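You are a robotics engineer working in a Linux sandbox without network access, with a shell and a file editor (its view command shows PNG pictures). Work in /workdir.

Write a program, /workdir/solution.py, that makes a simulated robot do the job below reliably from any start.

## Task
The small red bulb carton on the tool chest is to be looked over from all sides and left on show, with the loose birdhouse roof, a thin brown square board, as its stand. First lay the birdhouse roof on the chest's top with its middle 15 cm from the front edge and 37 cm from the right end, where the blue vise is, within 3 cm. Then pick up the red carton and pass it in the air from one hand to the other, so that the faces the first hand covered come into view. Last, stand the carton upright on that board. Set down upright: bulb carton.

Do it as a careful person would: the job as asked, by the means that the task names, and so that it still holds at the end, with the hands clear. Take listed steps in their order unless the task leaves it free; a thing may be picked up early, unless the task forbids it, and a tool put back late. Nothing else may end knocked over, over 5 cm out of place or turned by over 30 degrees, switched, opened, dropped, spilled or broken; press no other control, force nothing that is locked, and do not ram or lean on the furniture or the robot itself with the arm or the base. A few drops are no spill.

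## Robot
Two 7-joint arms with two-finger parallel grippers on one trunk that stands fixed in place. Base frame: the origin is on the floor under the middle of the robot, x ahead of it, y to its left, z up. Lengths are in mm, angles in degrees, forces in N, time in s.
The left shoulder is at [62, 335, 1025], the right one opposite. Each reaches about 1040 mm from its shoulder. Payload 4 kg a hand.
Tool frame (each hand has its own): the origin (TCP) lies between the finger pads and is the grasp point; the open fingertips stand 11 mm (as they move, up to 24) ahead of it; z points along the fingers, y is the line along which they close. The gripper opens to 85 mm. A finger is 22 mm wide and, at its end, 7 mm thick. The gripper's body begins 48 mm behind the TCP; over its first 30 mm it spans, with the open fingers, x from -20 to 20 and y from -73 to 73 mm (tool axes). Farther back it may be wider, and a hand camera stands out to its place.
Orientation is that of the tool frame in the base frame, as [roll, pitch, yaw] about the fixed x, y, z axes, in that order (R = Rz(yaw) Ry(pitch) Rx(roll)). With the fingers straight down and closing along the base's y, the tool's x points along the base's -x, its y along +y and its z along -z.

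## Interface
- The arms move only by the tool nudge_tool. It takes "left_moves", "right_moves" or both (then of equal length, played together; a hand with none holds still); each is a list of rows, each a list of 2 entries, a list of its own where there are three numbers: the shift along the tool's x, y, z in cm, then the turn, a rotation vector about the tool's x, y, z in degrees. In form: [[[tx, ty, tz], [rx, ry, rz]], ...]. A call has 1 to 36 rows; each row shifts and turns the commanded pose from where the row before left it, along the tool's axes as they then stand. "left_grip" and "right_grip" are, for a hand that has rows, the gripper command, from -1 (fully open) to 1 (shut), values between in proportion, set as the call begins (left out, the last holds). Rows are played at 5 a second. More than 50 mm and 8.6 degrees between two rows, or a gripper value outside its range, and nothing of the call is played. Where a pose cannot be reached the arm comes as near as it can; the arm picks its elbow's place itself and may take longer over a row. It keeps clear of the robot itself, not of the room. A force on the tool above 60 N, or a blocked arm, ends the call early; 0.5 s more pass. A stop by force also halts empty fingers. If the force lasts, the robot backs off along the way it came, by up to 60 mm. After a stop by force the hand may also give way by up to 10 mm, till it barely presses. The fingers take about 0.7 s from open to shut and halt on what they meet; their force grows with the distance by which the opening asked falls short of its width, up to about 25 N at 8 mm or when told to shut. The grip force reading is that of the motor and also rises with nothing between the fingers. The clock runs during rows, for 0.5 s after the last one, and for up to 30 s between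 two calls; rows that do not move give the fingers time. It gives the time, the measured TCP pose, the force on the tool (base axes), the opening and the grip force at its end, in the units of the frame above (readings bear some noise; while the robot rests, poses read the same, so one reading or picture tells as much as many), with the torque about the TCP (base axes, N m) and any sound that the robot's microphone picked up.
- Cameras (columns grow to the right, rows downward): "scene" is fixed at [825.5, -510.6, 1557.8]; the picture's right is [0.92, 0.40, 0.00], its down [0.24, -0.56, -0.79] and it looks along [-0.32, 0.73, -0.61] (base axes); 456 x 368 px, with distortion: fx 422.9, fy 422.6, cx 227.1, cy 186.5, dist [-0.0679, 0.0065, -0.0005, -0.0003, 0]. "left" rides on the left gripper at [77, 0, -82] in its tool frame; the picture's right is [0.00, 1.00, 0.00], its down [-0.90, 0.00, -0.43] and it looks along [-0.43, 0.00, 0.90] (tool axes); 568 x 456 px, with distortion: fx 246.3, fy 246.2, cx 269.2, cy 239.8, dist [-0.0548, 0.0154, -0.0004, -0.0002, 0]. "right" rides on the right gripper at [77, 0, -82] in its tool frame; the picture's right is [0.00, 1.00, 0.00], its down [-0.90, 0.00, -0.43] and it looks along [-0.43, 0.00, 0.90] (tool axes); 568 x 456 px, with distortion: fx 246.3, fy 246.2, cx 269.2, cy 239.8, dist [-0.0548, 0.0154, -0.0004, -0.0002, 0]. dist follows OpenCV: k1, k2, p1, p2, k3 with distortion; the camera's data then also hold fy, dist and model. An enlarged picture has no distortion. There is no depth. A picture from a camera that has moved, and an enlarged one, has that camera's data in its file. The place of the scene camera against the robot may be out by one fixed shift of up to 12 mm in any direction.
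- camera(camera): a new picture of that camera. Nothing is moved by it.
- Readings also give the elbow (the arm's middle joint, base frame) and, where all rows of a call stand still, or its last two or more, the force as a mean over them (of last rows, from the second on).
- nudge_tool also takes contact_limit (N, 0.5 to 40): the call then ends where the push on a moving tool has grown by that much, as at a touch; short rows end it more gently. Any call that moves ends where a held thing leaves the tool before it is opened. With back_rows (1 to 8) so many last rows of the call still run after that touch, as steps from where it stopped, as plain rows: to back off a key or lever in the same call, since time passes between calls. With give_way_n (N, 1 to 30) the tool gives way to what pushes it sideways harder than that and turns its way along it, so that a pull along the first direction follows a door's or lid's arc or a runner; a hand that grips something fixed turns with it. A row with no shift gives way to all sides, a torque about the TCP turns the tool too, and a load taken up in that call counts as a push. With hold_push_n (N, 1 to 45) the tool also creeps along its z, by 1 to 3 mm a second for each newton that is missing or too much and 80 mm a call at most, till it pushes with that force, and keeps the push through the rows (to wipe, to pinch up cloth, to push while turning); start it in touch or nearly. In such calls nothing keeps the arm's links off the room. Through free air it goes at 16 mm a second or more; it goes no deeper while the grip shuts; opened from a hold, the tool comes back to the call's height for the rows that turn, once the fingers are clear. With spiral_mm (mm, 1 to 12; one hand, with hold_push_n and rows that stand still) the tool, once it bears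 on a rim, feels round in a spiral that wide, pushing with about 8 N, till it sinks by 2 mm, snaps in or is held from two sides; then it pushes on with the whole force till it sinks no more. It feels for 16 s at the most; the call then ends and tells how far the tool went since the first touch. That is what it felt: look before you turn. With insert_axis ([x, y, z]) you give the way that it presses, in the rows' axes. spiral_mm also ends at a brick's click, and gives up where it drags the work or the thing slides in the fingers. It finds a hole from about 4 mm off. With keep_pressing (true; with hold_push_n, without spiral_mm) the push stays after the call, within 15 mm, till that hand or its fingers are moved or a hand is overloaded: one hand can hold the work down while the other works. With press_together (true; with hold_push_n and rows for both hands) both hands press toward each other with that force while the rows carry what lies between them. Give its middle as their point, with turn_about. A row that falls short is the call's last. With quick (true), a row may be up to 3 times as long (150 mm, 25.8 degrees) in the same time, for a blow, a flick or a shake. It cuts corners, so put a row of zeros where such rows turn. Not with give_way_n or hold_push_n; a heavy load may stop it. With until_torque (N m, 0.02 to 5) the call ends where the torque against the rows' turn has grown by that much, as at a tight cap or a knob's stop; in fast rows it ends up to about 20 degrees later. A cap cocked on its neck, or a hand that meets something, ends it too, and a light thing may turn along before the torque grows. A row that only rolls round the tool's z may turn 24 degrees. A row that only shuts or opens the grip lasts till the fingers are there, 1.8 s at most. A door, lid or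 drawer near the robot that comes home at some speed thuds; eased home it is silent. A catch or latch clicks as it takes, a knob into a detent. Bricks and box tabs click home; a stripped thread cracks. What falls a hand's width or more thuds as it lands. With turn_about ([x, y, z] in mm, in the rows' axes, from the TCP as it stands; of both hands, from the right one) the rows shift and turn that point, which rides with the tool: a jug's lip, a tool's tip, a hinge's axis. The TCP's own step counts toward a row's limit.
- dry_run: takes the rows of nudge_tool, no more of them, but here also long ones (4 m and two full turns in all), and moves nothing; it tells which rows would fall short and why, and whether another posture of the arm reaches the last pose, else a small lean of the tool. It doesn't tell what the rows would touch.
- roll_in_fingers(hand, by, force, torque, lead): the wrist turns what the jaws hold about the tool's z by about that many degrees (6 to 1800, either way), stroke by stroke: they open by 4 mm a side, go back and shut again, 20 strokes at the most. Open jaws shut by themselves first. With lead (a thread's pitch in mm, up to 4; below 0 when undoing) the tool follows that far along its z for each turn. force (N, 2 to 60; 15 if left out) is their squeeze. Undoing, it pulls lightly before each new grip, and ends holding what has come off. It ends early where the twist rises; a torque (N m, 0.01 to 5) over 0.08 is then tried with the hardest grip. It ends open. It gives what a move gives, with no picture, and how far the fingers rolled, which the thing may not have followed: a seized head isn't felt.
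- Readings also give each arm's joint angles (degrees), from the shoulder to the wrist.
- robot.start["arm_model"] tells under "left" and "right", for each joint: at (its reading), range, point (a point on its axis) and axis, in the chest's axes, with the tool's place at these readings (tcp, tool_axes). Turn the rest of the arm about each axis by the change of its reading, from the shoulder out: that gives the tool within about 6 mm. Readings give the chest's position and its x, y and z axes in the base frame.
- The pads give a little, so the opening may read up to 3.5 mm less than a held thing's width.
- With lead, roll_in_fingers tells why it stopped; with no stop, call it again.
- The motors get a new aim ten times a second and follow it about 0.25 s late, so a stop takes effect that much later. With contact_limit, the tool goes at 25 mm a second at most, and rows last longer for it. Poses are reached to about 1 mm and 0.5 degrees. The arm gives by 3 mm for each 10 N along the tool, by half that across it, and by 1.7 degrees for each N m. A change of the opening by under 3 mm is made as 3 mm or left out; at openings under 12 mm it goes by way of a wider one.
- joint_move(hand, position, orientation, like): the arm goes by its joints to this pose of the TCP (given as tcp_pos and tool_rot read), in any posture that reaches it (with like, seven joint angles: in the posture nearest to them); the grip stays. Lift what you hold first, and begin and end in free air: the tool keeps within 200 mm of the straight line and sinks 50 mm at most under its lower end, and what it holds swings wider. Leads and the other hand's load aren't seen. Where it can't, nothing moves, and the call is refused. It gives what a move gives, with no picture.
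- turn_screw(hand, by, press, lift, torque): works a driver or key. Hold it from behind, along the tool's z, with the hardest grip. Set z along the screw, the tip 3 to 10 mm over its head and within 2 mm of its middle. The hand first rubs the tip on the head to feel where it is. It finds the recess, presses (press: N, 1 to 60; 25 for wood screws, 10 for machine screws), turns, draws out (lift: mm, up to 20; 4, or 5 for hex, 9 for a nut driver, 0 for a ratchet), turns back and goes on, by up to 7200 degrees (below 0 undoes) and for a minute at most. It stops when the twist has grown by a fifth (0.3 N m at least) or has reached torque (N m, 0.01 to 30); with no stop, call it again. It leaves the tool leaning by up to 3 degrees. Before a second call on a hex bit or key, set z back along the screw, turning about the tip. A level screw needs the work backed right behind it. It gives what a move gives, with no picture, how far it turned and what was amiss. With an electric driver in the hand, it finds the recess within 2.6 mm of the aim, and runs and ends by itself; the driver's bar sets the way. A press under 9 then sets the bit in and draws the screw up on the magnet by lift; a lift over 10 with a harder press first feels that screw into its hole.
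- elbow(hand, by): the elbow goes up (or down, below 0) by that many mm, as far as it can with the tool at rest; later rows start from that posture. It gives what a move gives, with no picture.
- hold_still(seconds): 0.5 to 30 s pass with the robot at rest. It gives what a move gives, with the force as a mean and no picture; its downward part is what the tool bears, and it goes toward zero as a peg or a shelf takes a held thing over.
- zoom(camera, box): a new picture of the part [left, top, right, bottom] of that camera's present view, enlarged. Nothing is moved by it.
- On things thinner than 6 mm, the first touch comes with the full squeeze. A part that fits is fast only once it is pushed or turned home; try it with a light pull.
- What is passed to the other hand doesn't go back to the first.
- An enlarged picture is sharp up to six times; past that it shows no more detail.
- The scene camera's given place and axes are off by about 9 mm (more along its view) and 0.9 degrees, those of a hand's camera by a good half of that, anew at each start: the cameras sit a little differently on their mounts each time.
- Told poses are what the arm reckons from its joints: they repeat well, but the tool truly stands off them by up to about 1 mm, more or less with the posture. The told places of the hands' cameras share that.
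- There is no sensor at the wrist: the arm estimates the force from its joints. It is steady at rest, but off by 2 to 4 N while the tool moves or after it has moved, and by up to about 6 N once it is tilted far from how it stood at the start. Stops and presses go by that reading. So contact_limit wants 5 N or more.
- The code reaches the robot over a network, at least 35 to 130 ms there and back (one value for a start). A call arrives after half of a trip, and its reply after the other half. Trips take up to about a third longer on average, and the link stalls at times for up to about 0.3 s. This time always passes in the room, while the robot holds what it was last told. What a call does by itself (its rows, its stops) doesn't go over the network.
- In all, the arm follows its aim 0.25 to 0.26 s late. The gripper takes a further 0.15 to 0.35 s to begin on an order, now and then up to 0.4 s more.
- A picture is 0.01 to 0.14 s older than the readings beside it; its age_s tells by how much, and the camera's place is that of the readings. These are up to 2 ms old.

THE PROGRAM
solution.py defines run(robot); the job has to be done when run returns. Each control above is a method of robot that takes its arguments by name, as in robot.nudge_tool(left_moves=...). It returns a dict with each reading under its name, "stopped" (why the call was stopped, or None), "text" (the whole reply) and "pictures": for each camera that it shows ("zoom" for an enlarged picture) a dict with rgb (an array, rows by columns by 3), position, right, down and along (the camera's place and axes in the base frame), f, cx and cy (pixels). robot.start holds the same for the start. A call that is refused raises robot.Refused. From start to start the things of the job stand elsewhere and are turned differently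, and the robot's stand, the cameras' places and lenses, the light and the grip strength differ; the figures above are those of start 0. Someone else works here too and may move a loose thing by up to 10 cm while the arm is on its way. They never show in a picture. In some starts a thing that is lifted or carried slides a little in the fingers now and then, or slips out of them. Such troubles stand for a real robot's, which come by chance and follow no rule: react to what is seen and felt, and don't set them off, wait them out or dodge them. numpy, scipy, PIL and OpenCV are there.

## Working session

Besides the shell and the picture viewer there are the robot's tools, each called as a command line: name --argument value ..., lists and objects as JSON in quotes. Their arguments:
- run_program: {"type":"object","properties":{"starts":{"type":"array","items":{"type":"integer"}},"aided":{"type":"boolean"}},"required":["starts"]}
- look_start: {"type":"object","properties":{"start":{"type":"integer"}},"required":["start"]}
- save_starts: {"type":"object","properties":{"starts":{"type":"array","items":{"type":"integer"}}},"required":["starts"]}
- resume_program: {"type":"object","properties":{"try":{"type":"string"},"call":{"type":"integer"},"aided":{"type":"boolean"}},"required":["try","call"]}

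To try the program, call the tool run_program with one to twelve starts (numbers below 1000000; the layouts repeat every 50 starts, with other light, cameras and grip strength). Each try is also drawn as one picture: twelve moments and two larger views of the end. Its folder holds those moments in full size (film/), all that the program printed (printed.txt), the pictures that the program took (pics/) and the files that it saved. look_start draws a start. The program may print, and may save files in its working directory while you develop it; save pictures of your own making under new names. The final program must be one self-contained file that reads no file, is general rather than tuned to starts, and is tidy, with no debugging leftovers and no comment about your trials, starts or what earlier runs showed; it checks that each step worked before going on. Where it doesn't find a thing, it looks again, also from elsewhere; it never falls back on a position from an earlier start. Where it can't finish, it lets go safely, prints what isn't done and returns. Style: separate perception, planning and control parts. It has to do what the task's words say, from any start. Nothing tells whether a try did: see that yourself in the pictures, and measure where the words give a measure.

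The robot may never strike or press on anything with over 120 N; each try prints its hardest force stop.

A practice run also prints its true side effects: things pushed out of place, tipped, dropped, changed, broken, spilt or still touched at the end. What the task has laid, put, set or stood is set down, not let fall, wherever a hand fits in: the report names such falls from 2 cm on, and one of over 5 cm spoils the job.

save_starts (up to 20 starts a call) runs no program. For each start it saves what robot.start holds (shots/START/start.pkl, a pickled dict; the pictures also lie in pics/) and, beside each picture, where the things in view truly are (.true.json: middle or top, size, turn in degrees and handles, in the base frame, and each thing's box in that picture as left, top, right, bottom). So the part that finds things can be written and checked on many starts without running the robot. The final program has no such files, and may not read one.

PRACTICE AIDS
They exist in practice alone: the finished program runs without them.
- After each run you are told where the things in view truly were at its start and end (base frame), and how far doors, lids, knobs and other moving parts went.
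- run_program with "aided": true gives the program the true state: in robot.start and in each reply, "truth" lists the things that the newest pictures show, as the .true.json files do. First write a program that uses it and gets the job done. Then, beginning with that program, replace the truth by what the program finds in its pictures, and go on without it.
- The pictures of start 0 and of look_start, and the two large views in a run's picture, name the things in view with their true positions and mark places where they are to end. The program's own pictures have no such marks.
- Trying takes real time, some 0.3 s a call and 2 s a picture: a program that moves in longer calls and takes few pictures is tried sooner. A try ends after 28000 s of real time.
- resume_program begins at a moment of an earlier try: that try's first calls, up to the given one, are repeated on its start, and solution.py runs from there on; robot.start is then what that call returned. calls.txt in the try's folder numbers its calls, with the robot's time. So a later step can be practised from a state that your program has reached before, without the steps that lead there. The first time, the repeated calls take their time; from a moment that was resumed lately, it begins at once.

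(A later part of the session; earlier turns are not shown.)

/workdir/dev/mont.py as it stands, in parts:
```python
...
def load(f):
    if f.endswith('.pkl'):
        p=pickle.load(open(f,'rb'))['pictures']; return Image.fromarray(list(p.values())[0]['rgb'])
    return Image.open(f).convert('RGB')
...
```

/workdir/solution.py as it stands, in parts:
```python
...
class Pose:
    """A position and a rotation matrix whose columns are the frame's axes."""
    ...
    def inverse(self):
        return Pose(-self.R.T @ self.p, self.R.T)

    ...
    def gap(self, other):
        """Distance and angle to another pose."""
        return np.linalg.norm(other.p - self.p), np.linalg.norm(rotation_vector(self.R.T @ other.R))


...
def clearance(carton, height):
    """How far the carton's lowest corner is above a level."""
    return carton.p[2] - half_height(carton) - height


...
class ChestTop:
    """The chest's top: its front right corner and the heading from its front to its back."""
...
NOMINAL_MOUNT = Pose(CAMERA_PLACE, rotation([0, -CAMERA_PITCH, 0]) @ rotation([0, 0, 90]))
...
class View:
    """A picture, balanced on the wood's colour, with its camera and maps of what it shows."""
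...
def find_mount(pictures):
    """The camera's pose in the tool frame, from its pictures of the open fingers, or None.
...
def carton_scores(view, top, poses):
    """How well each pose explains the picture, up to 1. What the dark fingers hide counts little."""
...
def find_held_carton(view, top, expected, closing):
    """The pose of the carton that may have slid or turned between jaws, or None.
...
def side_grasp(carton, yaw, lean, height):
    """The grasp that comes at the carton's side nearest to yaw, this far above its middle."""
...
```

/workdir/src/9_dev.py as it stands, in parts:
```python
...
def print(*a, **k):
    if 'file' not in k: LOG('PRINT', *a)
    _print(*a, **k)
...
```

```bash
cd /workdir; ls runs/031_start41 runs/031_start41/pics | head -70; cut -c1-110 runs/031_start41/calls.txt | sed -n 1,60p
python3 - <<'E'
import numpy as np
rows={30:((727,-86),(647,-330),(725,-84)),31:((718,-89),(647,-330),(721,-87)),32:((671,-85),(597,-330),(674,-82)),33:((775,-134),(697,-380),(774,-133)),34:((720,-93),(647,-330),(723,-93)),35:((720,-38),(647,-280),(721,-34)),36:((772,-84),(697,-330),(773,-85)),37:((720,-84),(647,-330),(723,-86)),38:((719,-133),(647,-380),(721,-131)),39:((718,-132),(647,-380),(717,-135)),40:((720,-38),(647,-280),(725,-36)),41:((772,-36),(697,-280),(773,-39))}
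for k,(b,j,c) in rows.items():
    b,j,c=map(np.array,(b,j,c)); d=b-j-[73,250]
    print(k,'off mark',d,round(np.linalg.norm(d),1),'| off 37cm from wood end',round(np.linalg.norm(d+[0,19]),1),'| carton off board middle',round(np.linalg.norm(c-b),1))
E
```

```text
runs/031_start41:
calls.txt
film
film.png
pics
printed.txt
solution.py

runs/031_start41/pics:
000_left.json
000_left.png
000_right.json
000_right.png
000_scene.json
000_scene.png
004_left.json
004_left.png
008_right.json
008_right.png
010_right.json
010_right.png
013_right.json
013_right.png
017_right.json
017_right.png
021_right.json
021_right.png
024_right.json
024_right.png
033_right.json
033_right.png
037_right.json
037_right.png
046_right.json
046_right.png
049_right.json
049_right.png
056_left.json
056_left.png
060_left.json
060_left.png
065_left.json
065_left.png
074_right.json
074_right.png
079_right.json
079_right.png
083_right.json
083_right.png
096_right.json
096_right.png
099_right.json
099_right.png
103_right.json
103_right.png
106_right.json
106_right.png
109_right.json
109_right.png
113_right.json
113_right.png
121_right.json
121_right.png
123_right.json
123_right.png
1 8.3 s joint_move
2 9.4 s hold_still
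3 9.5 s camera
4 19.0 s joint_move
5 20.1 s hold_still
6 20.2 s camera
7 21.5 s hold_still
8 21.6 s camera
9 22.8 s nudge_tool
10 23.9 s hold_still
11 24.0 s camera
12 26.1 s nudge_tool
13 27.2 s hold_still
14 27.3 s camera
15 30.4 s joint_move
16 31.5 s hold_still
17 31.6 s camera
18 33.6 s nudge_tool
19 34.7 s hold_still
20 34.8 s camera
21 37.1 s nudge_tool
22 40.4 s nudge_tool
23 44.0 s nudge_tool
24 45.5 s nudge_tool
25 47.5 s nudge_tool
26 48.6 s hold_still
27 48.7 s camera
28 49.8 s nudge_tool
29 50.9 s hold_still
30 51.0 s camera
31 53.3 s nudge_tool
32 56.3 s nudge_tool
33 57.1 s nudge_tool
34 58.6 s nudge_tool
35 60.6 s nudge_tool
36 61.7 s hold_still
37 61.8 s camera
38 63.7 s nudge_tool
39 64.8 s hold_still
40 64.8 s camera
41 66.5 s nudge_tool
42 71.3 s joint_move
43 72.5 s nudge_tool
44 74.6 s joint_move
45 75.7 s hold_still
46 75.8 s camera
47 78.4 s nudge_tool
48 79.5 s hold_still
49 79.5 s camera
50 82.9 s nudge_tool
51 83.9 s nudge_tool
52 85.0 s hold_still
53 85.1 s camera
54 86.8 s nudge_tool
55 89.6 s nudge_tool
56 91.4 s nudge_tool
57 93.2 s nudge_tool
58 94.2 s nudge_tool
59 95.3 s hold_still
60 95.4 s camera
30 off mark [ 7 -6] 9.2 | off 37cm from wood end 14.8 | carton off board middle 2.8
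31 off mark [-2 -9] 9.2 | off 37cm from wood end 10.2 | carton off board middle 3.6
32 off mark [ 1 -5] 5.1 | off 37cm from wood end 14.0 | carton off board middle 4.2
33 off mark [ 5 -4] 6.4 | off 37cm from wood end 15.8 | carton off board middle 1.4
34 off mark [  0 -13] 13.0 | off 37cm from wood end 6.0 | carton off board middle 3.0
35 off mark [ 0 -8] 8.0 | off 37cm from wood end 11.0 | carton off board middle 4.1
36 off mark [ 2 -4] 4.5 | off 37cm from wood end 15.1 | carton off board middle 1.4
37 off mark [ 0 -4] 4.0 | off 37cm from wood end 15.0 | carton off board middle 3.6
38 off mark [-1 -3] 3.2 | off 37cm from wood end 16.0 | carton off board middle 2.8
39 off mark [-2 -2] 2.8 | off 37cm from wood end 17.1 | carton off board middle 3.2
40 off mark [ 0 -8] 8.0 | off 37cm from wood end 11.0 | carton off board middle 5.4
41 off mark [ 2 -6] 6.3 | off 37cm from wood end 13.2 | carton off board middle 3.2
```

View /workdir/runs/031_start41/film.png

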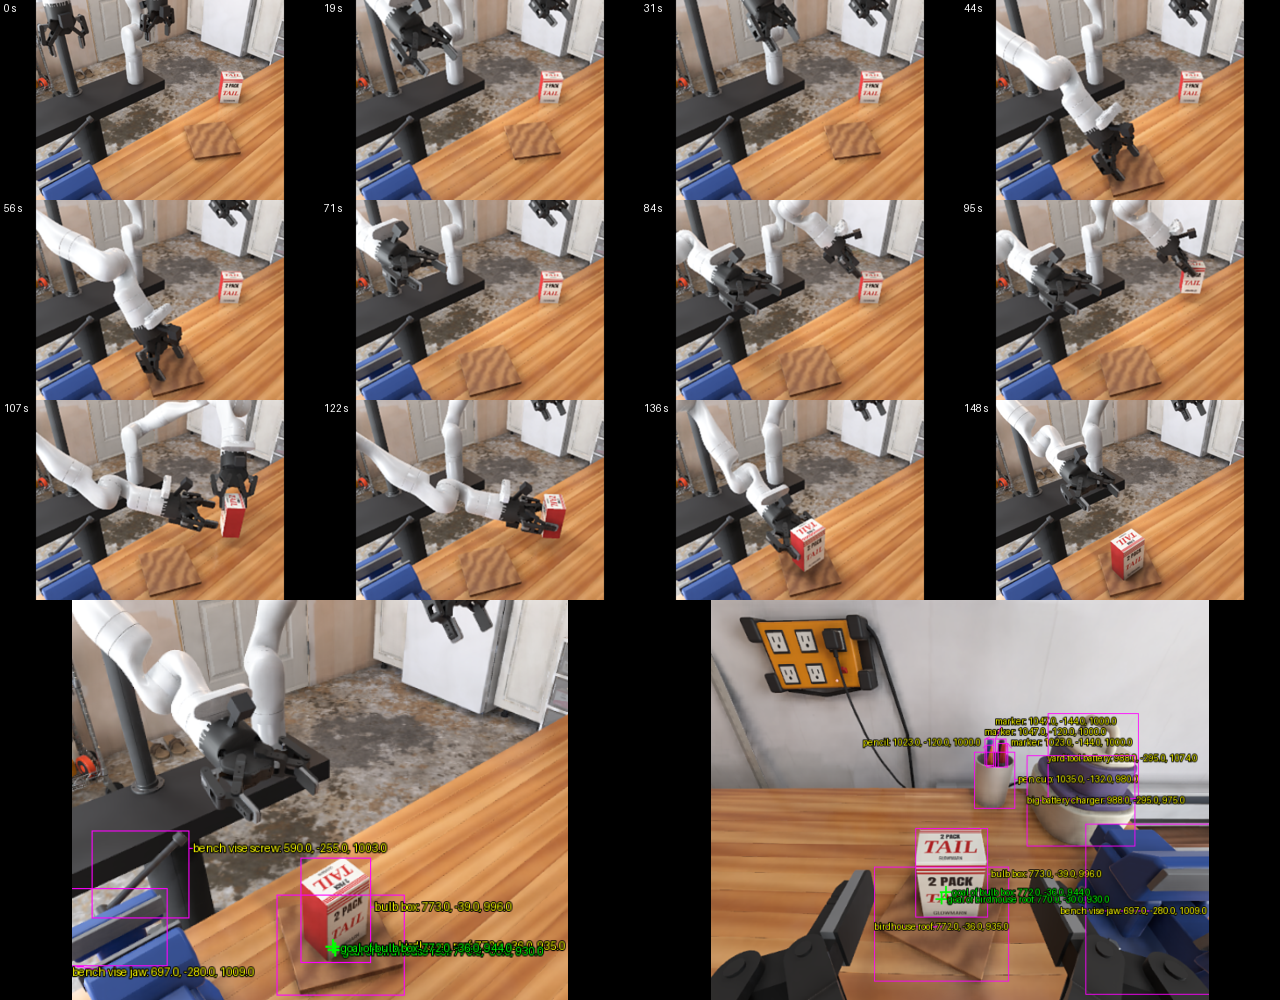

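```bash
cd /workdir && cat dev/mont.py | head -20; python3 dev/mont.py 3 0.8 runs/031_start41/pics/021_right.png runs/031_start41/pics/024_right.png runs/031_start41/pics/033_right.png runs/031_start41/pics/037_right.png runs/031_start41/pics/046_right.png runs/031_start41/pics/049_right.png; for n in 024 033 037 046 049; do python3 -c "
import json;d=json.load(open('runs/031_start41/pics/${n}_right.json'));print('$n',d['position'])"; done
```

```text
import sys,pickle,numpy as np
from PIL import Image,ImageDraw
def load(f):
    if f.endswith('.pkl'):
        p=pickle.load(open(f,'rb'))['pictures']; return Image.fromarray(list(p.values())[0]['rgb'])
    return Image.open(f).convert('RGB')
def mont(ims,cols,out,names=None,scale=1):
    ims=[Image.fromarray(i) if isinstance(i,np.ndarray) else i for i in ims]
    ims=[i.resize((int(i.size[0]*scale),int(i.size[1]*scale))) for i in ims]
    w=max(i.size[0] for i in ims);h=max(i.size[1] for i in ims)
    M=Image.new('RGB',(w*cols,h*((len(ims)+cols-1)//cols)))
    for k,i in enumerate(ims):
        M.paste(i,((k%cols)*w,(k//cols)*h))
        if names: ImageDraw.Draw(M).text(((k%cols)*w+3,(k//cols)*h+3),str(names[k]),fill=(0,255,0))
    M.save(out)
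if __name__=='__main__':
    fs=sys.argv[3:]; mont([load(f) for f in fs],int(sys.argv[1]),'/workdir/pics/t.png',[f[-22:] for f in fs],float(sys.argv[2]))
024 [703.3, 105.0, 1171.6]
033 [721.1, -55.7, 1177.4]
037 [726.2, -50.2, 1177.5]
046 [720.9, -55.6, 1175.2]
049 [720.9, -55.6, 1175.1]
```

run_program --starts '[42,43,44,45,46,47,48,49]'

```text
start 42: the program ran to its end; ended at 130 s after 93 calls; force stops 0; side effects: none; picture: runs/032_start42/film.png
truly, at the start (base frame, mm): birdhouse roof middle [674.0, 150.0, 935.0], turned -57.0 degrees; tool chest top top [805.0, 530.0, 930.0], turned -90.0 degrees; bulb box middle [885.0, 145.0, 985.0], turned 91.0 degrees; bench vise screw middle [540.0, -305.0, 1003.0], turned to 3780.0 degrees (shut 0.0, open 7200.0); tool chest key middle [582.0, 400.0, 879.0], turned to -0.0 degrees (shut 0.0, open 90.0); bench vise jaw middle [647.0, -330.0, 1009.0], slid to 42.0 (shut 0.0, open 80.0)
truly, at the end (base frame, mm): birdhouse roof middle [724.0, -88.0, 935.0], turned -57.0 degrees; tool chest top top [805.0, 530.0, 930.0], turned -90.0 degrees; bulb box middle [724.0, -89.0, 996.0], turned 1.0 degrees; bench vise screw middle [540.0, -305.0, 1003.0], turned to 3780.0 degrees (shut 0.0, open 7200.0); bench vise jaw middle [647.0, -330.0, 1009.0], slid to 42.0 (shut 0.0, open 80.0); marker middle [914.0, -132.0, 1000.0], turned -44.0 degrees; pencil middle [914.0, -108.0, 1000.0], turned -37.0 degrees; marker middle [938.0, -108.0, 1000.0], turned -18.0 degrees; pen cup middle [926.0, -120.0, 980.0], turned 0.0 degrees; marker middle [938.0, -132.0, 1000.0], turned -36.0 degrees; yard tool battery middle [938.0, -345.0, 1074.0], turned 0.0 degrees; big battery charger middle [938.0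, -345.0, 975.0], turned 0.0 degrees
truly, parts that move: bench vise screw turns from 0 (shut) to 7200 (open) degrees: 3780 at the start, 3780 to 3780 on the way, 3780 at the end; tool chest key turns from 0 (shut) to 90 (open) degrees: -0 at the start, -0 to -0 on the way, -0 at the end; bench vise jaw slides from 0 (shut) to 80 (open) mm: 42 at the start, 42 to 42 on the way, 42 at the end; top wide chest drawer slides from 0 (shut) to 340 (open) mm: 0 at the start, 0 to 0 on the way, 0 at the end; power station switch turns from 0 (shut) to 50 (open) degrees: 50 at the start, 50 to 50 on the way, 50 at the end; fourth wide chest drawer slides from 0 (shut) to 340 (open) mm: 0 at the start, 0 to 0 on the way, 0 at the end
Done: the carton stands on the birdhouse roof.

start 43: the program ran to its end; ended at 134 s after 91 calls; force stops 0; side effects: none; picture: runs/032_start43/film.png
truly, at the start (base frame, mm): birdhouse roof middle [764.0, 153.0, 935.0], turned 2.0 degrees; tool chest top top [755.0, 580.0, 930.0], turned -90.0 degrees; bulb box middle [654.0, 548.0, 985.0], turned -54.0 degrees; bench vise screw middle [490.0, -255.0, 1003.0], turned to 3780.0 degrees (shut 0.0, open 7200.0); bench vise jaw middle [597.0, -280.0, 1009.0], slid to 42.0 (shut 0.0, open 80.0)
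truly, at the end (base frame, mm): birdhouse roof middle [670.0, -37.0, 935.0], turned 1.0 degrees; tool chest top top [755.0, 580.0, 930.0], turned -90.0 degrees; bulb box middle [671.0, -40.0, 996.0], turned 180.0 degrees; bench vise screw middle [490.0, -255.0, 1003.0], turned to 3780.0 degrees (shut 0.0, open 7200.0); bench vise jaw middle [597.0, -280.0, 1009.0], slid to 42.0 (shut 0.0, open 80.0); marker middle [836.0, -82.0, 1000.0], turned -8.0 degrees; pencil middle [836.0, -58.0, 1000.0], turned -15.0 degrees; marker middle [860.0, -58.0, 1000.0], turned -23.0 degrees; pen cup middle [848.0, -70.0, 980.0], turned 0.0 degrees; marker middle [860.0, -82.0, 1000.0], turned -59.0 degrees; yard tool battery middle [888.0, -295.0, 1074.0], turned 0.0 degrees; big battery charger middle [888.0, -295.0, 975.0], turned 0.0 degrees
truly, parts that move: bench vise screw turns from 0 (shut) to 7200 (open) degrees: 3780 at the start, 3780 to 3780 on the way, 3780 at the end; bench vise jaw slides from 0 (shut) to 80 (open) mm: 42 at the start, 42 to 42 on the way, 42 at the end; tool chest key turns from 0 (shut) to 90 (open) degrees: -0 at the start, -0 to -0 on the way, -0 at the end; top wide chest drawer slides from 0 (shut) to 340 (open) mm: 0 at the start, 0 to 0 on the way, 0 at the end; power station switch turns from 0 (shut) to 50 (open) degrees: 50 at the start, 50 to 50 on the way, 50 at the end; fourth wide chest drawer slides from 0 (shut) to 340 (open) mm: 0 at the start, 0 to 0 on the way, 0 at the end; third wide chest drawer slides from 0 (shut) to 340 (open) mm: 0 at the start, 0 to 0 on the way, 0 at the end
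Done: the carton stands on the birdhouse roof.

start 44: the program ran to its end; ended at 146 s after 103 calls; force stops 0; side effects: none; picture: runs/032_start44/film.png
truly, at the start (base frame, mm): birdhouse roof middle [838.0, 136.0, 935.0], turned -68.0 degrees; tool chest top top [855.0, 530.0, 930.0], turned -90.0 degrees; bulb box middle [769.0, 461.0, 985.0], turned 172.0 degrees; bench vise screw middle [590.0, -305.0, 1003.0], turned to 3780.0 degrees (shut 0.0, open 7200.0); bench vise jaw middle [697.0, -330.0, 1009.0], slid to 42.0 (shut 0.0, open 80.0)
truly, at the end (base frame, mm): birdhouse roof middle [774.0, -85.0, 935.0], turned -65.0 degrees; tool chest top top [855.0, 530.0, 930.0], turned -90.0 degrees; bulb box middle [774.0, -83.0, 996.0], turned 90.0 degrees; bench vise screw middle [590.0, -305.0, 1003.0], turned to 3780.0 degrees (shut 0.0, open 7200.0); bench vise jaw middle [697.0, -330.0, 1009.0], slid to 42.0 (shut 0.0, open 80.0); marker middle [1023.0, -71.0, 1000.0], turned -39.0 degrees; pencil middle [1023.0, -47.0, 1000.0], turned -55.0 degrees; pen cup middle [1035.0, -59.0, 980.0], turned 0.0 degrees; marker middle [1047.0, -71.0, 1000.0], turned -49.0 degrees; marker middle [1047.0, -47.0, 1000.0], turned 20.0 degrees; yard tool battery middle [988.0, -345.0, 1074.0], turned 0.0 degrees; big battery charger middle [988.0, -345.0, 975.0], turned 0.0 degrees
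truly, parts that move: bench vise screw turns from 0 (shut) to 7200 (open) degrees: 3780 at the start, 3780 to 3780 on the way, 3780 at the end; bench vise jaw slides from 0 (shut) to 80 (open) mm: 42 at the start, 42 to 42 on the way, 42 at the end; tool chest key turns from 0 (shut) to 90 (open) degrees: -0 at the start, -0 to -0 on the way, -0 at the end; top wide chest drawer slides from 0 (shut) to 340 (open) mm: 0 at the start, 0 to 0 on the way, 0 at the end; fourth wide chest drawer slides from 0 (shut) to 340 (open) mm: 0 at the start, 0 to 0 on the way, 0 at the end; third wide chest drawer slides from 0 (shut) to 340 (open) mm: 0 at the start, 0 to 0 on the way, 0 at the end; power station switch turns from 0 (shut) to 50 (open) degrees: 50 at the start, 50 to 50 on the way, 50 at the end
Done: the carton stands on the birdhouse roof.

start 45: the program ran to its end; ended at 129 s after 93 calls; force stops 0; side effects: none; picture: runs/032_start45/film.png
truly, at the start (base frame, mm): birdhouse roof middle [811.0, -118.0, 935.0], turned -124.0 degrees; bulb box middle [701.0, 325.0, 985.0], turned -8.0 degrees; bench vise screw middle [540.0, -305.0, 1003.0], turned to 3780.0 degrees (shut 0.0, open 7200.0); bench vise jaw middle [647.0, -330.0, 1009.0], slid to 42.0 (shut 0.0, open 80.0)
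truly, at the end (base frame, mm): birdhouse roof middle [717.0, -87.0, 935.0], turned -123.0 degrees; tool chest top top [805.0, 530.0, 930.0], turned -90.0 degrees; bulb box middle [716.0, -85.0, 996.0], turned -90.0 degrees; bench vise jaw middle [647.0, -330.0, 1009.0], slid to 42.0 (shut 0.0, open 80.0); pencil middle [973.0, -161.0, 1000.0], turned -55.0 degrees; marker middle [973.0, -185.0, 1000.0], turned -40.0 degrees; pen cup middle [985.0, -173.0, 980.0], turned 0.0 degrees; marker middle [997.0, -161.0, 1000.0], turned -15.0 degrees; marker middle [997.0, -185.0, 1000.0], turned -38.0 degrees; yard tool battery middle [938.0, -345.0, 1074.0], turned 0.0 degrees; big battery charger middle [938.0, -345.0, 975.0], turned 0.0 degrees
truly, parts that move: bench vise screw turns from 0 (shut) to 7200 (open) degrees: 3780 at the start, 3780 to 3780 on the way, 3780 at the end; bench vise jaw slides from 0 (shut) to 80 (open) mm: 42 at the start, 42 to 42 on the way, 42 at the end; tool chest key turns from 0 (shut) to 90 (open) degrees: -0 at the start, -0 to -0 on the way, -0 at the end; top wide chest drawer slides from 0 (shut) to 340 (open) mm: 0 at the start, 0 to 0 on the way, 0 at the end; fourth wide chest drawer slides from 0 (shut) to 340 (open) mm: 0 at the start, 0 to 0 on the way, 0 at the end; third wide chest drawer slides from 0 (shut) to 340 (open) mm: 0 at the start, 0 to 0 on the way, 0 at the end; power station switch turns from 0 (shut) to 50 (open) degrees: 50 at the start, 50 to 50 on the way, 50 at the end
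Done: the carton stands on the birdhouse roof.

start 46: the program ran to its end; ended at 122 s after 91 calls; force stops 0; side effects: none; picture: runs/032_start46/film.png
truly, at the start (base frame, mm): birdhouse roof middle [753.0, -89.0, 935.0], turned 164.0 degrees; tool chest top top [755.0, 480.0, 930.0], turned -90.0 degrees; bulb box middle [750.0, 318.0, 985.0], turned 76.0 degrees; bench vise screw middle [490.0, -355.0, 1003.0], turned to 3780.0 degrees (shut 0.0, open 7200.0); bench vise jaw middle [597.0, -380.0, 1009.0], slid to 42.0 (shut 0.0, open 80.0); tool chest key middle [532.0, 350.0, 879.0], turned to -0.0 degrees (shut 0.0, open 90.0)
truly, at the end (base frame, mm): birdhouse roof middle [671.0, -139.0, 935.0], turned 164.0 degrees; tool chest top top [755.0, 480.0, 930.0], turned -90.0 degrees; bulb box middle [671.0, -137.0, 996.0], turned 0.0 degrees; bench vise screw middle [490.0, -355.0, 1003.0], turned to 3780.0 degrees (shut 0.0, open 7200.0); bench vise jaw middle [597.0, -380.0, 1009.0], slid to 42.0 (shut 0.0, open 80.0); marker middle [923.0, -121.0, 1000.0], turned -39.0 degrees; pencil middle [923.0, -97.0, 1000.0], turned -55.0 degrees; pen cup middle [935.0, -109.0, 980.0], turned 0.0 degrees; marker middle [947.0, -121.0, 1000.0], turned -49.0 degrees; marker middle [947.0, -97.0, 1000.0], turned 20.0 degrees; yard tool battery middle [888.0, -395.0, 1074.0], turned 0.0 degrees; big battery charger middle [888.0, -395.0, 975.0], turned 0.0 degrees
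truly, parts that move: bench vise screw turns from 0 (shut) to 7200 (open) degrees: 3780 at the start, 3780 to 3780 on the way, 3780 at the end; bench vise jaw slides from 0 (shut) to 80 (open) mm: 42 at the start, 42 to 42 on the way, 42 at the end; tool chest key turns from 0 (shut) to 90 (open) degrees: -0 at the start, -0 to -0 on the way, -0 at the end; top wide chest drawer slides from 0 (shut) to 340 (open) mm: 0 at the start, 0 to 0 on the way, 0 at the end; fourth wide chest drawer slides from 0 (shut) to 340 (open) mm: 0 at the start, 0 to 0 on the way, 0 at the end; third wide chest drawer slides from 0 (shut) to 340 (open) mm: 0 at the start, 0 to 0 on the way, 0 at the end; power station switch turns from 0 (shut) to 50 (open) degrees: 50 at the start, 50 to 50 on the way, 50 at the end
Done: the carton stands on the birdhouse roof.

start 47: the program ran to its end; ended at 124 s after 90 calls; force stops 0; side effects: none; picture: runs/032_start47/film.png
truly, at the start (base frame, mm): birdhouse roof middle [761.0, 94.0, 935.0], turned 54.0 degrees; tool chest top top [755.0, 530.0, 930.0], turned -90.0 degrees; bulb box middle [589.0, 133.0, 985.0], turned 85.0 degrees; bench vise screw middle [490.0, -305.0, 1003.0], turned to 3780.0 degrees (shut 0.0, open 7200.0); bench vise jaw middle [597.0, -330.0, 1009.0], slid to 42.0 (shut 0.0, open 80.0); tool chest key middle [532.0, 400.0, 879.0], turned to -0.0 degrees (shut 0.0, open 90.0)
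truly, at the end (base frame, mm): birdhouse roof middle [667.0, -86.0, 935.0], turned 53.0 degrees; tool chest top top [755.0, 530.0, 930.0], turned -90.0 degrees; bulb box middle [667.0, -86.0, 996.0], turned -1.0 degrees; bench vise screw middle [490.0, -305.0, 1003.0], turned to 3780.0 degrees (shut 0.0, open 7200.0); bench vise jaw middle [597.0, -330.0, 1009.0], slid to 42.0 (shut 0.0, open 80.0); tool chest key middle [532.0, 400.0, 879.0], turned to -0.0 degrees (shut 0.0, open 90.0); pencil middle [923.0, -179.0, 1000.0], turned -51.0 degrees; marker middle [923.0, -203.0, 1000.0], turned -51.0 degrees; marker middle [947.0, -179.0, 1000.0], turned -54.0 degrees; pen cup middle [935.0, -191.0, 980.0], turned 0.0 degrees; marker middle [947.0, -203.0, 1000.0], turned -28.0 degrees; yard tool battery middle [888.0, -345.0, 1074.0], turned 0.0 degrees; big battery charger middle [888.0, -345.0, 975.0], turned 0.0 degrees
truly, parts that move: bench vise screw turns from 0 (shut) to 7200 (open) degrees: 3780 at the start, 3780 to 3780 on the way, 3780 at the end; bench vise jaw slides from 0 (shut) to 80 (open) mm: 42 at the start, 42 to 42 on the way, 42 at the end; tool chest key turns from 0 (shut) to 90 (open) degrees: -0 at the start, -0 to -0 on the way, -0 at the end; top wide chest drawer slides from 0 (shut) to 340 (open) mm: 0 at the start, 0 to 0 on the way, 0 at the end; power station switch turns from 0 (shut) to 50 (open) degrees: 50 at the start, 50 to 50 on the way, 50 at the end; fourth wide chest drawer slides from 0 (shut) to 340 (open) mm: 0 at the start, 0 to 0 on the way, 0 at the end
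Done: the carton stands on the birdhouse roof.

start 48: the program ran to its end; ended at 147 s after 103 calls; force stops 0; side effects: none; picture: runs/032_start48/film.png
truly, at the start (base frame, mm): birdhouse roof middle [668.0, -12.0, 935.0], turned -143.0 degrees; tool chest top top [805.0, 480.0, 930.0], turned -90.0 degrees; bulb box middle [889.0, 258.0, 985.0], turned -165.0 degrees; bench vise screw middle [540.0, -355.0, 1003.0], turned to 3780.0 degrees (shut 0.0, open 7200.0); bench vise jaw middle [647.0, -380.0, 1009.0], slid to 42.0 (shut 0.0, open 80.0)
truly, at the end (base frame, mm): birdhouse roof middle [723.0, -138.0, 935.0], turned -137.0 degrees; tool chest top top [805.0, 480.0, 930.0], turned -90.0 degrees; bulb box middle [722.0, -136.0, 996.0], turned 90.0 degrees; bench vise screw middle [540.0, -355.0, 1003.0], turned to 3780.0 degrees (shut 0.0, open 7200.0); bench vise jaw middle [647.0, -380.0, 1009.0], slid to 42.0 (shut 0.0, open 80.0); pencil middle [973.0, -239.0, 1000.0], turned -46.0 degrees; marker middle [973.0, -263.0, 1000.0], turned -41.0 degrees; marker middle [997.0, -239.0, 1000.0], turned -42.0 degrees; pen cup middle [985.0, -251.0, 980.0], turned 0.0 degrees; marker middle [997.0, -263.0, 1000.0], turned -74.0 degrees; yard tool battery middle [938.0, -395.0, 1074.0], turned 0.0 degrees; big battery charger middle [938.0, -395.0, 975.0], turned 0.0 degrees
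truly, parts that move: bench vise screw turns from 0 (shut) to 7200 (open) degrees: 3780 at the start, 3780 to 3780 on the way, 3780 at the end; bench vise jaw slides from 0 (shut) to 80 (open) mm: 42 at the start, 42 to 42 on the way, 42 at the end; tool chest key turns from 0 (shut) to 90 (open) degrees: -0 at the start, -0 to -0 on the way, -0 at the end; top wide chest drawer slides from 0 (shut) to 340 (open) mm: 0 at the start, 0 to 0 on the way, 0 at the end; fourth wide chest drawer slides from 0 (shut) to 340 (open) mm: 0 at the start, 0 to 0 on the way, 0 at the end; power station switch turns from 0 (shut) to 50 (open) degrees: 50 at the start, 50 to 50 on the way, 50 at the end
Done: the carton stands on the birdhouse roof.

start 49: the program ran to its end; ended at 120 s after 91 calls; force stops 0; side effects: none; picture: runs/032_start49/film.png
truly, at the start (base frame, mm): birdhouse roof middle [687.0, -4.0, 935.0], turned -120.0 degrees; tool chest top top [805.0, 480.0, 930.0], turned -90.0 degrees; bulb box middle [785.0, 269.0, 985.0], turned -115.0 degrees; bench vise screw middle [540.0, -355.0, 1003.0], turned to 3780.0 degrees (shut 0.0, open 7200.0); bench vise jaw middle [647.0, -380.0, 1009.0], slid to 42.0 (shut 0.0, open 80.0)
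truly, at the end (base frame, mm): birdhouse roof middle [719.0, -138.0, 935.0], turned -120.0 degrees; tool chest top top [805.0, 480.0, 930.0], turned -90.0 degrees; bulb box middle [716.0, -139.0, 996.0], turned 180.0 degrees; bench vise screw middle [540.0, -355.0, 1003.0], turned to 3780.0 degrees (shut 0.0, open 7200.0); bench vise jaw middle [647.0, -380.0, 1009.0], slid to 42.0 (shut 0.0, open 80.0); pencil middle [973.0, -191.0, 1000.0], turned -6.0 degrees; marker middle [973.0, -215.0, 1000.0], turned 5.0 degrees; pen cup middle [985.0, -203.0, 980.0], turned 0.0 degrees; marker middle [997.0, -191.0, 1000.0], turned -15.0 degrees; marker middle [997.0, -215.0, 1000.0], turned -47.0 degrees; yard tool battery middle [938.0, -395.0, 1074.0], turned 0.0 degrees; big battery charger middle [938.0, -395.0, 975.0], turned 0.0 degrees
truly, parts that move: bench vise screw turns from 0 (shut) to 7200 (open) degrees: 3780 at the start, 3780 to 3780 on the way, 3780 at the end; bench vise jaw slides from 0 (shut) to 80 (open) mm: 42 at the start, 42 to 42 on the way, 42 at the end; tool chest key turns from 0 (shut) to 90 (open) degrees: -0 at the start, -0 to -0 on the way, -0 at the end; top wide chest drawer slides from 0 (shut) to 340 (open) mm: 0 at the start, 0 to 0 on the way, 0 at the end; fourth wide chest drawer slides from 0 (shut) to 340 (open) mm: 0 at the start, 0 to 0 on the way, 0 at the end; third wide chest drawer slides from 0 (shut) to 340 (open) mm: 0 at the start, 0 to 0 on the way, 0 at the end; power station switch turns from 0 (shut) to 50 (open) degrees: 50 at the start, 50 to 50 on the way, 50 at the end
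Done: the carton stands on the birdhouse roof.
```

View /workdir/pics/t.png

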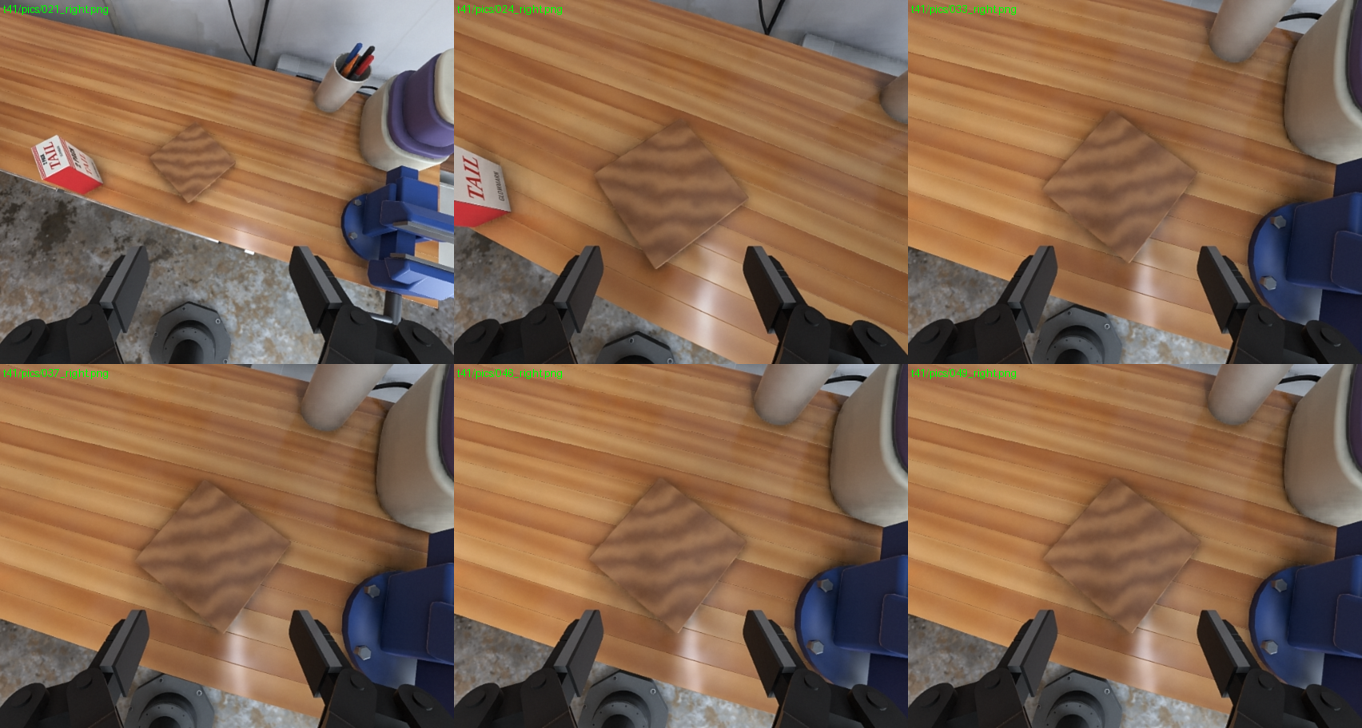

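```bash
cd /workdir
python3 - <<'E'
import numpy as np
rows={42:((724,-88),(647,-330),(724,-89)),43:((670,-37),(597,-280),(671,-40)),44:((774,-85),(697,-330),(774,-83)),45:((717,-87),(647,-330),(716,-85)),46:((671,-139),(597,-380),(671,-137)),47:((667,-86),(597,-330),(667,-86)),48:((723,-138),(647,-380),(722,-136)),49:((719,-138),(647,-380),(716,-139))}
for k,(b,j,c) in rows.items():
    b,j,c=map(np.array,(b,j,c)); d=b-j-[73,250]
    print(k,'off mark',d,round(np.linalg.norm(d),1),'| off 37cm from wood end',round(np.linalg.norm(d+[0,19]),1),'| carton off board middle',round(np.linalg.norm(c-b),1))
E
ls runs/031_start41/film; cat runs/032_start44/pics/*_right.json | head -c 700; sed -n 1,40p dev/cal.py
```

```text
42 off mark [ 4 -8] 8.9 | off 37cm from wood end 11.7 | carton off board middle 1.0
43 off mark [ 0 -7] 7.0 | off 37cm from wood end 12.0 | carton off board middle 3.2
44 off mark [ 4 -5] 6.4 | off 37cm from wood end 14.6 | carton off board middle 2.0
45 off mark [-3 -7] 7.6 | off 37cm from wood end 12.4 | carton off board middle 2.2
46 off mark [ 1 -9] 9.1 | off 37cm from wood end 10.0 | carton off board middle 2.0
47 off mark [-3 -6] 6.7 | off 37cm from wood end 13.3 | carton off board middle 0.0
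48 off mark [ 3 -8] 8.5 | off 37cm from wood end 11.4 | carton off board middle 2.2
49 off mark [-1 -8] 8.1 | off 37cm from wood end 11.0 | carton off board middle 3.2
00_0s.png
01_19s.png
02_31s.png
03_44s.png
04_56s.png
05_71s.png
06_84s.png
07_95s.png
08_107s.png
09_122s.png
10_136s.png
11_148s.png
{"position": [289.9, -88.7, 1218.9], "right": [0.0016, 1.0, -0.0002], "down": [0.9033, -0.0013, 0.4291], "along": [0.429, -0.0009, -0.9033], "f": 246.3, "cx": 269.2, "cy": 239.8, "fy": 246.2, "dist": [-0.0548, 0.0154, -0.0004, -0.0002, 0], "model": "radial", "age_s": 0.102}{"position": [630.0, -85.9, 1341.0], "right": [0.2415, -0.9704, -0.0003], "down": [-0.8467, -0.2106, -0.4886], "along": [0.4741, 0.1182, -0.8725], "f": 246.3, "cx": 269.2, "cy": 239.8, "fy": 246.2, "dist": [-0.0548, 0.0154, -0.0004, -0.0002, 0], "model": "radial", "age_s": 0.103}{"position": [630.0, -85.9, 1340.9], "right": [0.2415, -0.9704, -0.0003], "down": [-0.8467, -0.2106, -0.4886], "along": [0.4741, 0.1182, -0.8725],# replay of perception calls saved by the dev build
from per import *
def load(f):
    name,args,T=pickle.load(open(f,'rb')); out=[]
    for a in args:
        if isinstance(a,dict) and 'pic' in a: a=View(a['pic'],Pose(a['p'],a['R']))
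        elif isinstance(a,dict) and 'pose' in a: a=Pose(*a['pose'])
        elif isinstance(a,dict) and 'top' in a: a=ChestTop(*a['top'])
        out.append(a)
    return name,out,T
```

```bash
cd /workdir && cat > dev/slides.py <<'E'
# dev: how far the carton moved in the fingers in unaided runs, from the saved right-camera pictures
import sys,glob,json,os,importlib.util,numpy as np
from PIL import Image
from multiprocessing import Pool
spec=importlib.util.spec_from_file_location('sol','/workdir/solution.py'); S=importlib.util.module_from_spec(spec); sys.modules['sol']=S; spec.loader.exec_module(S)
def pic(f):
    d=json.load(open(f[:-4]+'.json')); d['rgb']=np.array(Image.open(f).convert('RGB')); return d
def told(d): return S.Pose(np.array(d['position'],float),np.column_stack([d['right'],d['down'],d['along']]))
def one(run):
    fs=sorted(glob.glob(run+'/pics/*_right.png'))
    mount=S.find_mount([pic(fs[1])]) or S.NOMINAL_MOUNT
    def view(f):
        d=pic(f); tool=told(d)@S.NOMINAL_MOUNT.inverse(); return S.View(d,tool@mount),tool
    top=S.ChestTop(np.array([520.,-500,930]),0.)
    out=[]; last=None
    for f in fs[-8:-2]:
        v,tool=view(f); best=None
        for closing in (0,1):
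            g=S.side_grasp(S.Pose(np.zeros(3),np.eye(3)),90*(1-closing),S.LOW_LEAN,S.LOW_GRIP)
            c=S.find_held_carton(v,top,tool@g.tool.inverse(),g.closing)
            if c is not None:
                sc=S.carton_scores(v,top,[c])[0]
                if best is None or sc>best[0]: best=(sc,c)
        if best is None: out.append(None); continue
        out.append((tool.inverse()@best[1],S.clearance(best[1],930)))
    ok=[o for o in out if o]
    moved=max(ok[0][0].gap(o[0])[0] for o in ok); turned=max(ok[0][0].gap(o[0])[1] for o in ok)
    g0=ok[0][0].inverse().p[2]
    return f"{os.path.basename(run)}: in right hand moved {moved:4.1f} mm, turned {turned:4.1f}; grip height {g0:5.1f}; clearances {[round(o[1]) if o else None for o in out]}"
if __name__=='__main__':
    runs=sorted(r for a in sys.argv[1:] for r in glob.glob(f'/workdir/runs/{a}_*'))
    with Pool(4) as p:
        for l in p.map(one,runs): print(l)
E
PYTHONDONTWRITEBYTECODE=1 python3 dev/slides.py 030 031 032
```

```text
030_start30: in right hand moved  3.4 mm, turned  1.9; grip height  -6.7; clearances [43, 45, 45, 45, 41, 44]
031_start31: in right hand moved  0.8 mm, turned  0.9; grip height  -7.7; clearances [43, 44, 44, 45, 45, 44]
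031_start32: in right hand moved  0.3 mm, turned  0.4; grip height  -6.6; clearances [42, 44, 44, 44, 44, 44]
031_start33: in right hand moved  0.4 mm, turned  0.4; grip height  -6.2; clearances [41, 45, 44, 44, 44, 45]
031_start34: in right hand moved  4.3 mm, turned  5.3; grip height  -7.7; clearances [44, 42, 44, 45, 45, 42]
031_start35: in right hand moved  0.8 mm, turned  0.7; grip height  -5.3; clearances [41, 42, 43, 43, 43, 43]
031_start36: in right hand moved  0.9 mm, turned  0.6; grip height  -7.1; clearances [42, 44, 45, 45, 45, 46]
031_start37: in right hand moved  0.2 mm, turned  0.3; grip height  -5.7; clearances [43, 45, 44, 45, 44, 45]
031_start38: in right hand moved  1.0 mm, turned  0.4; grip height  -6.8; clearances [43, 45, 45, 44, 46, 45]
031_start39: in right hand moved  0.8 mm, turned  0.6; grip height  -7.4; clearances [44, 44, 45, 45, 45, 43]
031_start40: in right hand moved  1.0 mm, turned  0.9; grip height -14.6; clearances [49, 51, 50, 50, 51, 50]
031_start41: in right hand moved  1.1 mm, turned  0.7; grip height  -7.0; clearances [44, 44, 44, 45, 43, 45]
032_start42: in right hand moved  5.8 mm, turned  2.4; grip height  -6.9; clearances [41, 42, 38, 44, 44, 44]
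032_start43: in right hand moved  0.6 mm, turned  0.7; grip height  -6.8; clearances [44, 44, 44, 45, 44, 44]
032_start44: in right hand moved  3.0 mm, turned  0.8; grip height  -8.2; clearances [43, 44, 44, 44, 44, 44]
032_start45: in right hand moved  0.9 mm, turned  0.8; grip height  -8.0; clearances [44, 45, 45, 45, 46, 45]
032_start46: in right hand moved  1.0 mm, turned  1.0; grip height  -8.3; clearances [45, 43, 45, 45, 45, 45]
032_start47: in right hand moved  0.7 mm, turned  0.7; grip height  -6.9; clearances [44, 44, 45, 45, 44, 46]
032_start48: in right hand moved  0.4 mm, turned  0.4; grip height  -5.3; clearances [41, 42, 45, 44, 44, 45]
032_start49: in right hand moved  1.2 mm, turned  1.1; grip height  -8.1; clearances [44, 43, 45, 44, 44, 45]
```

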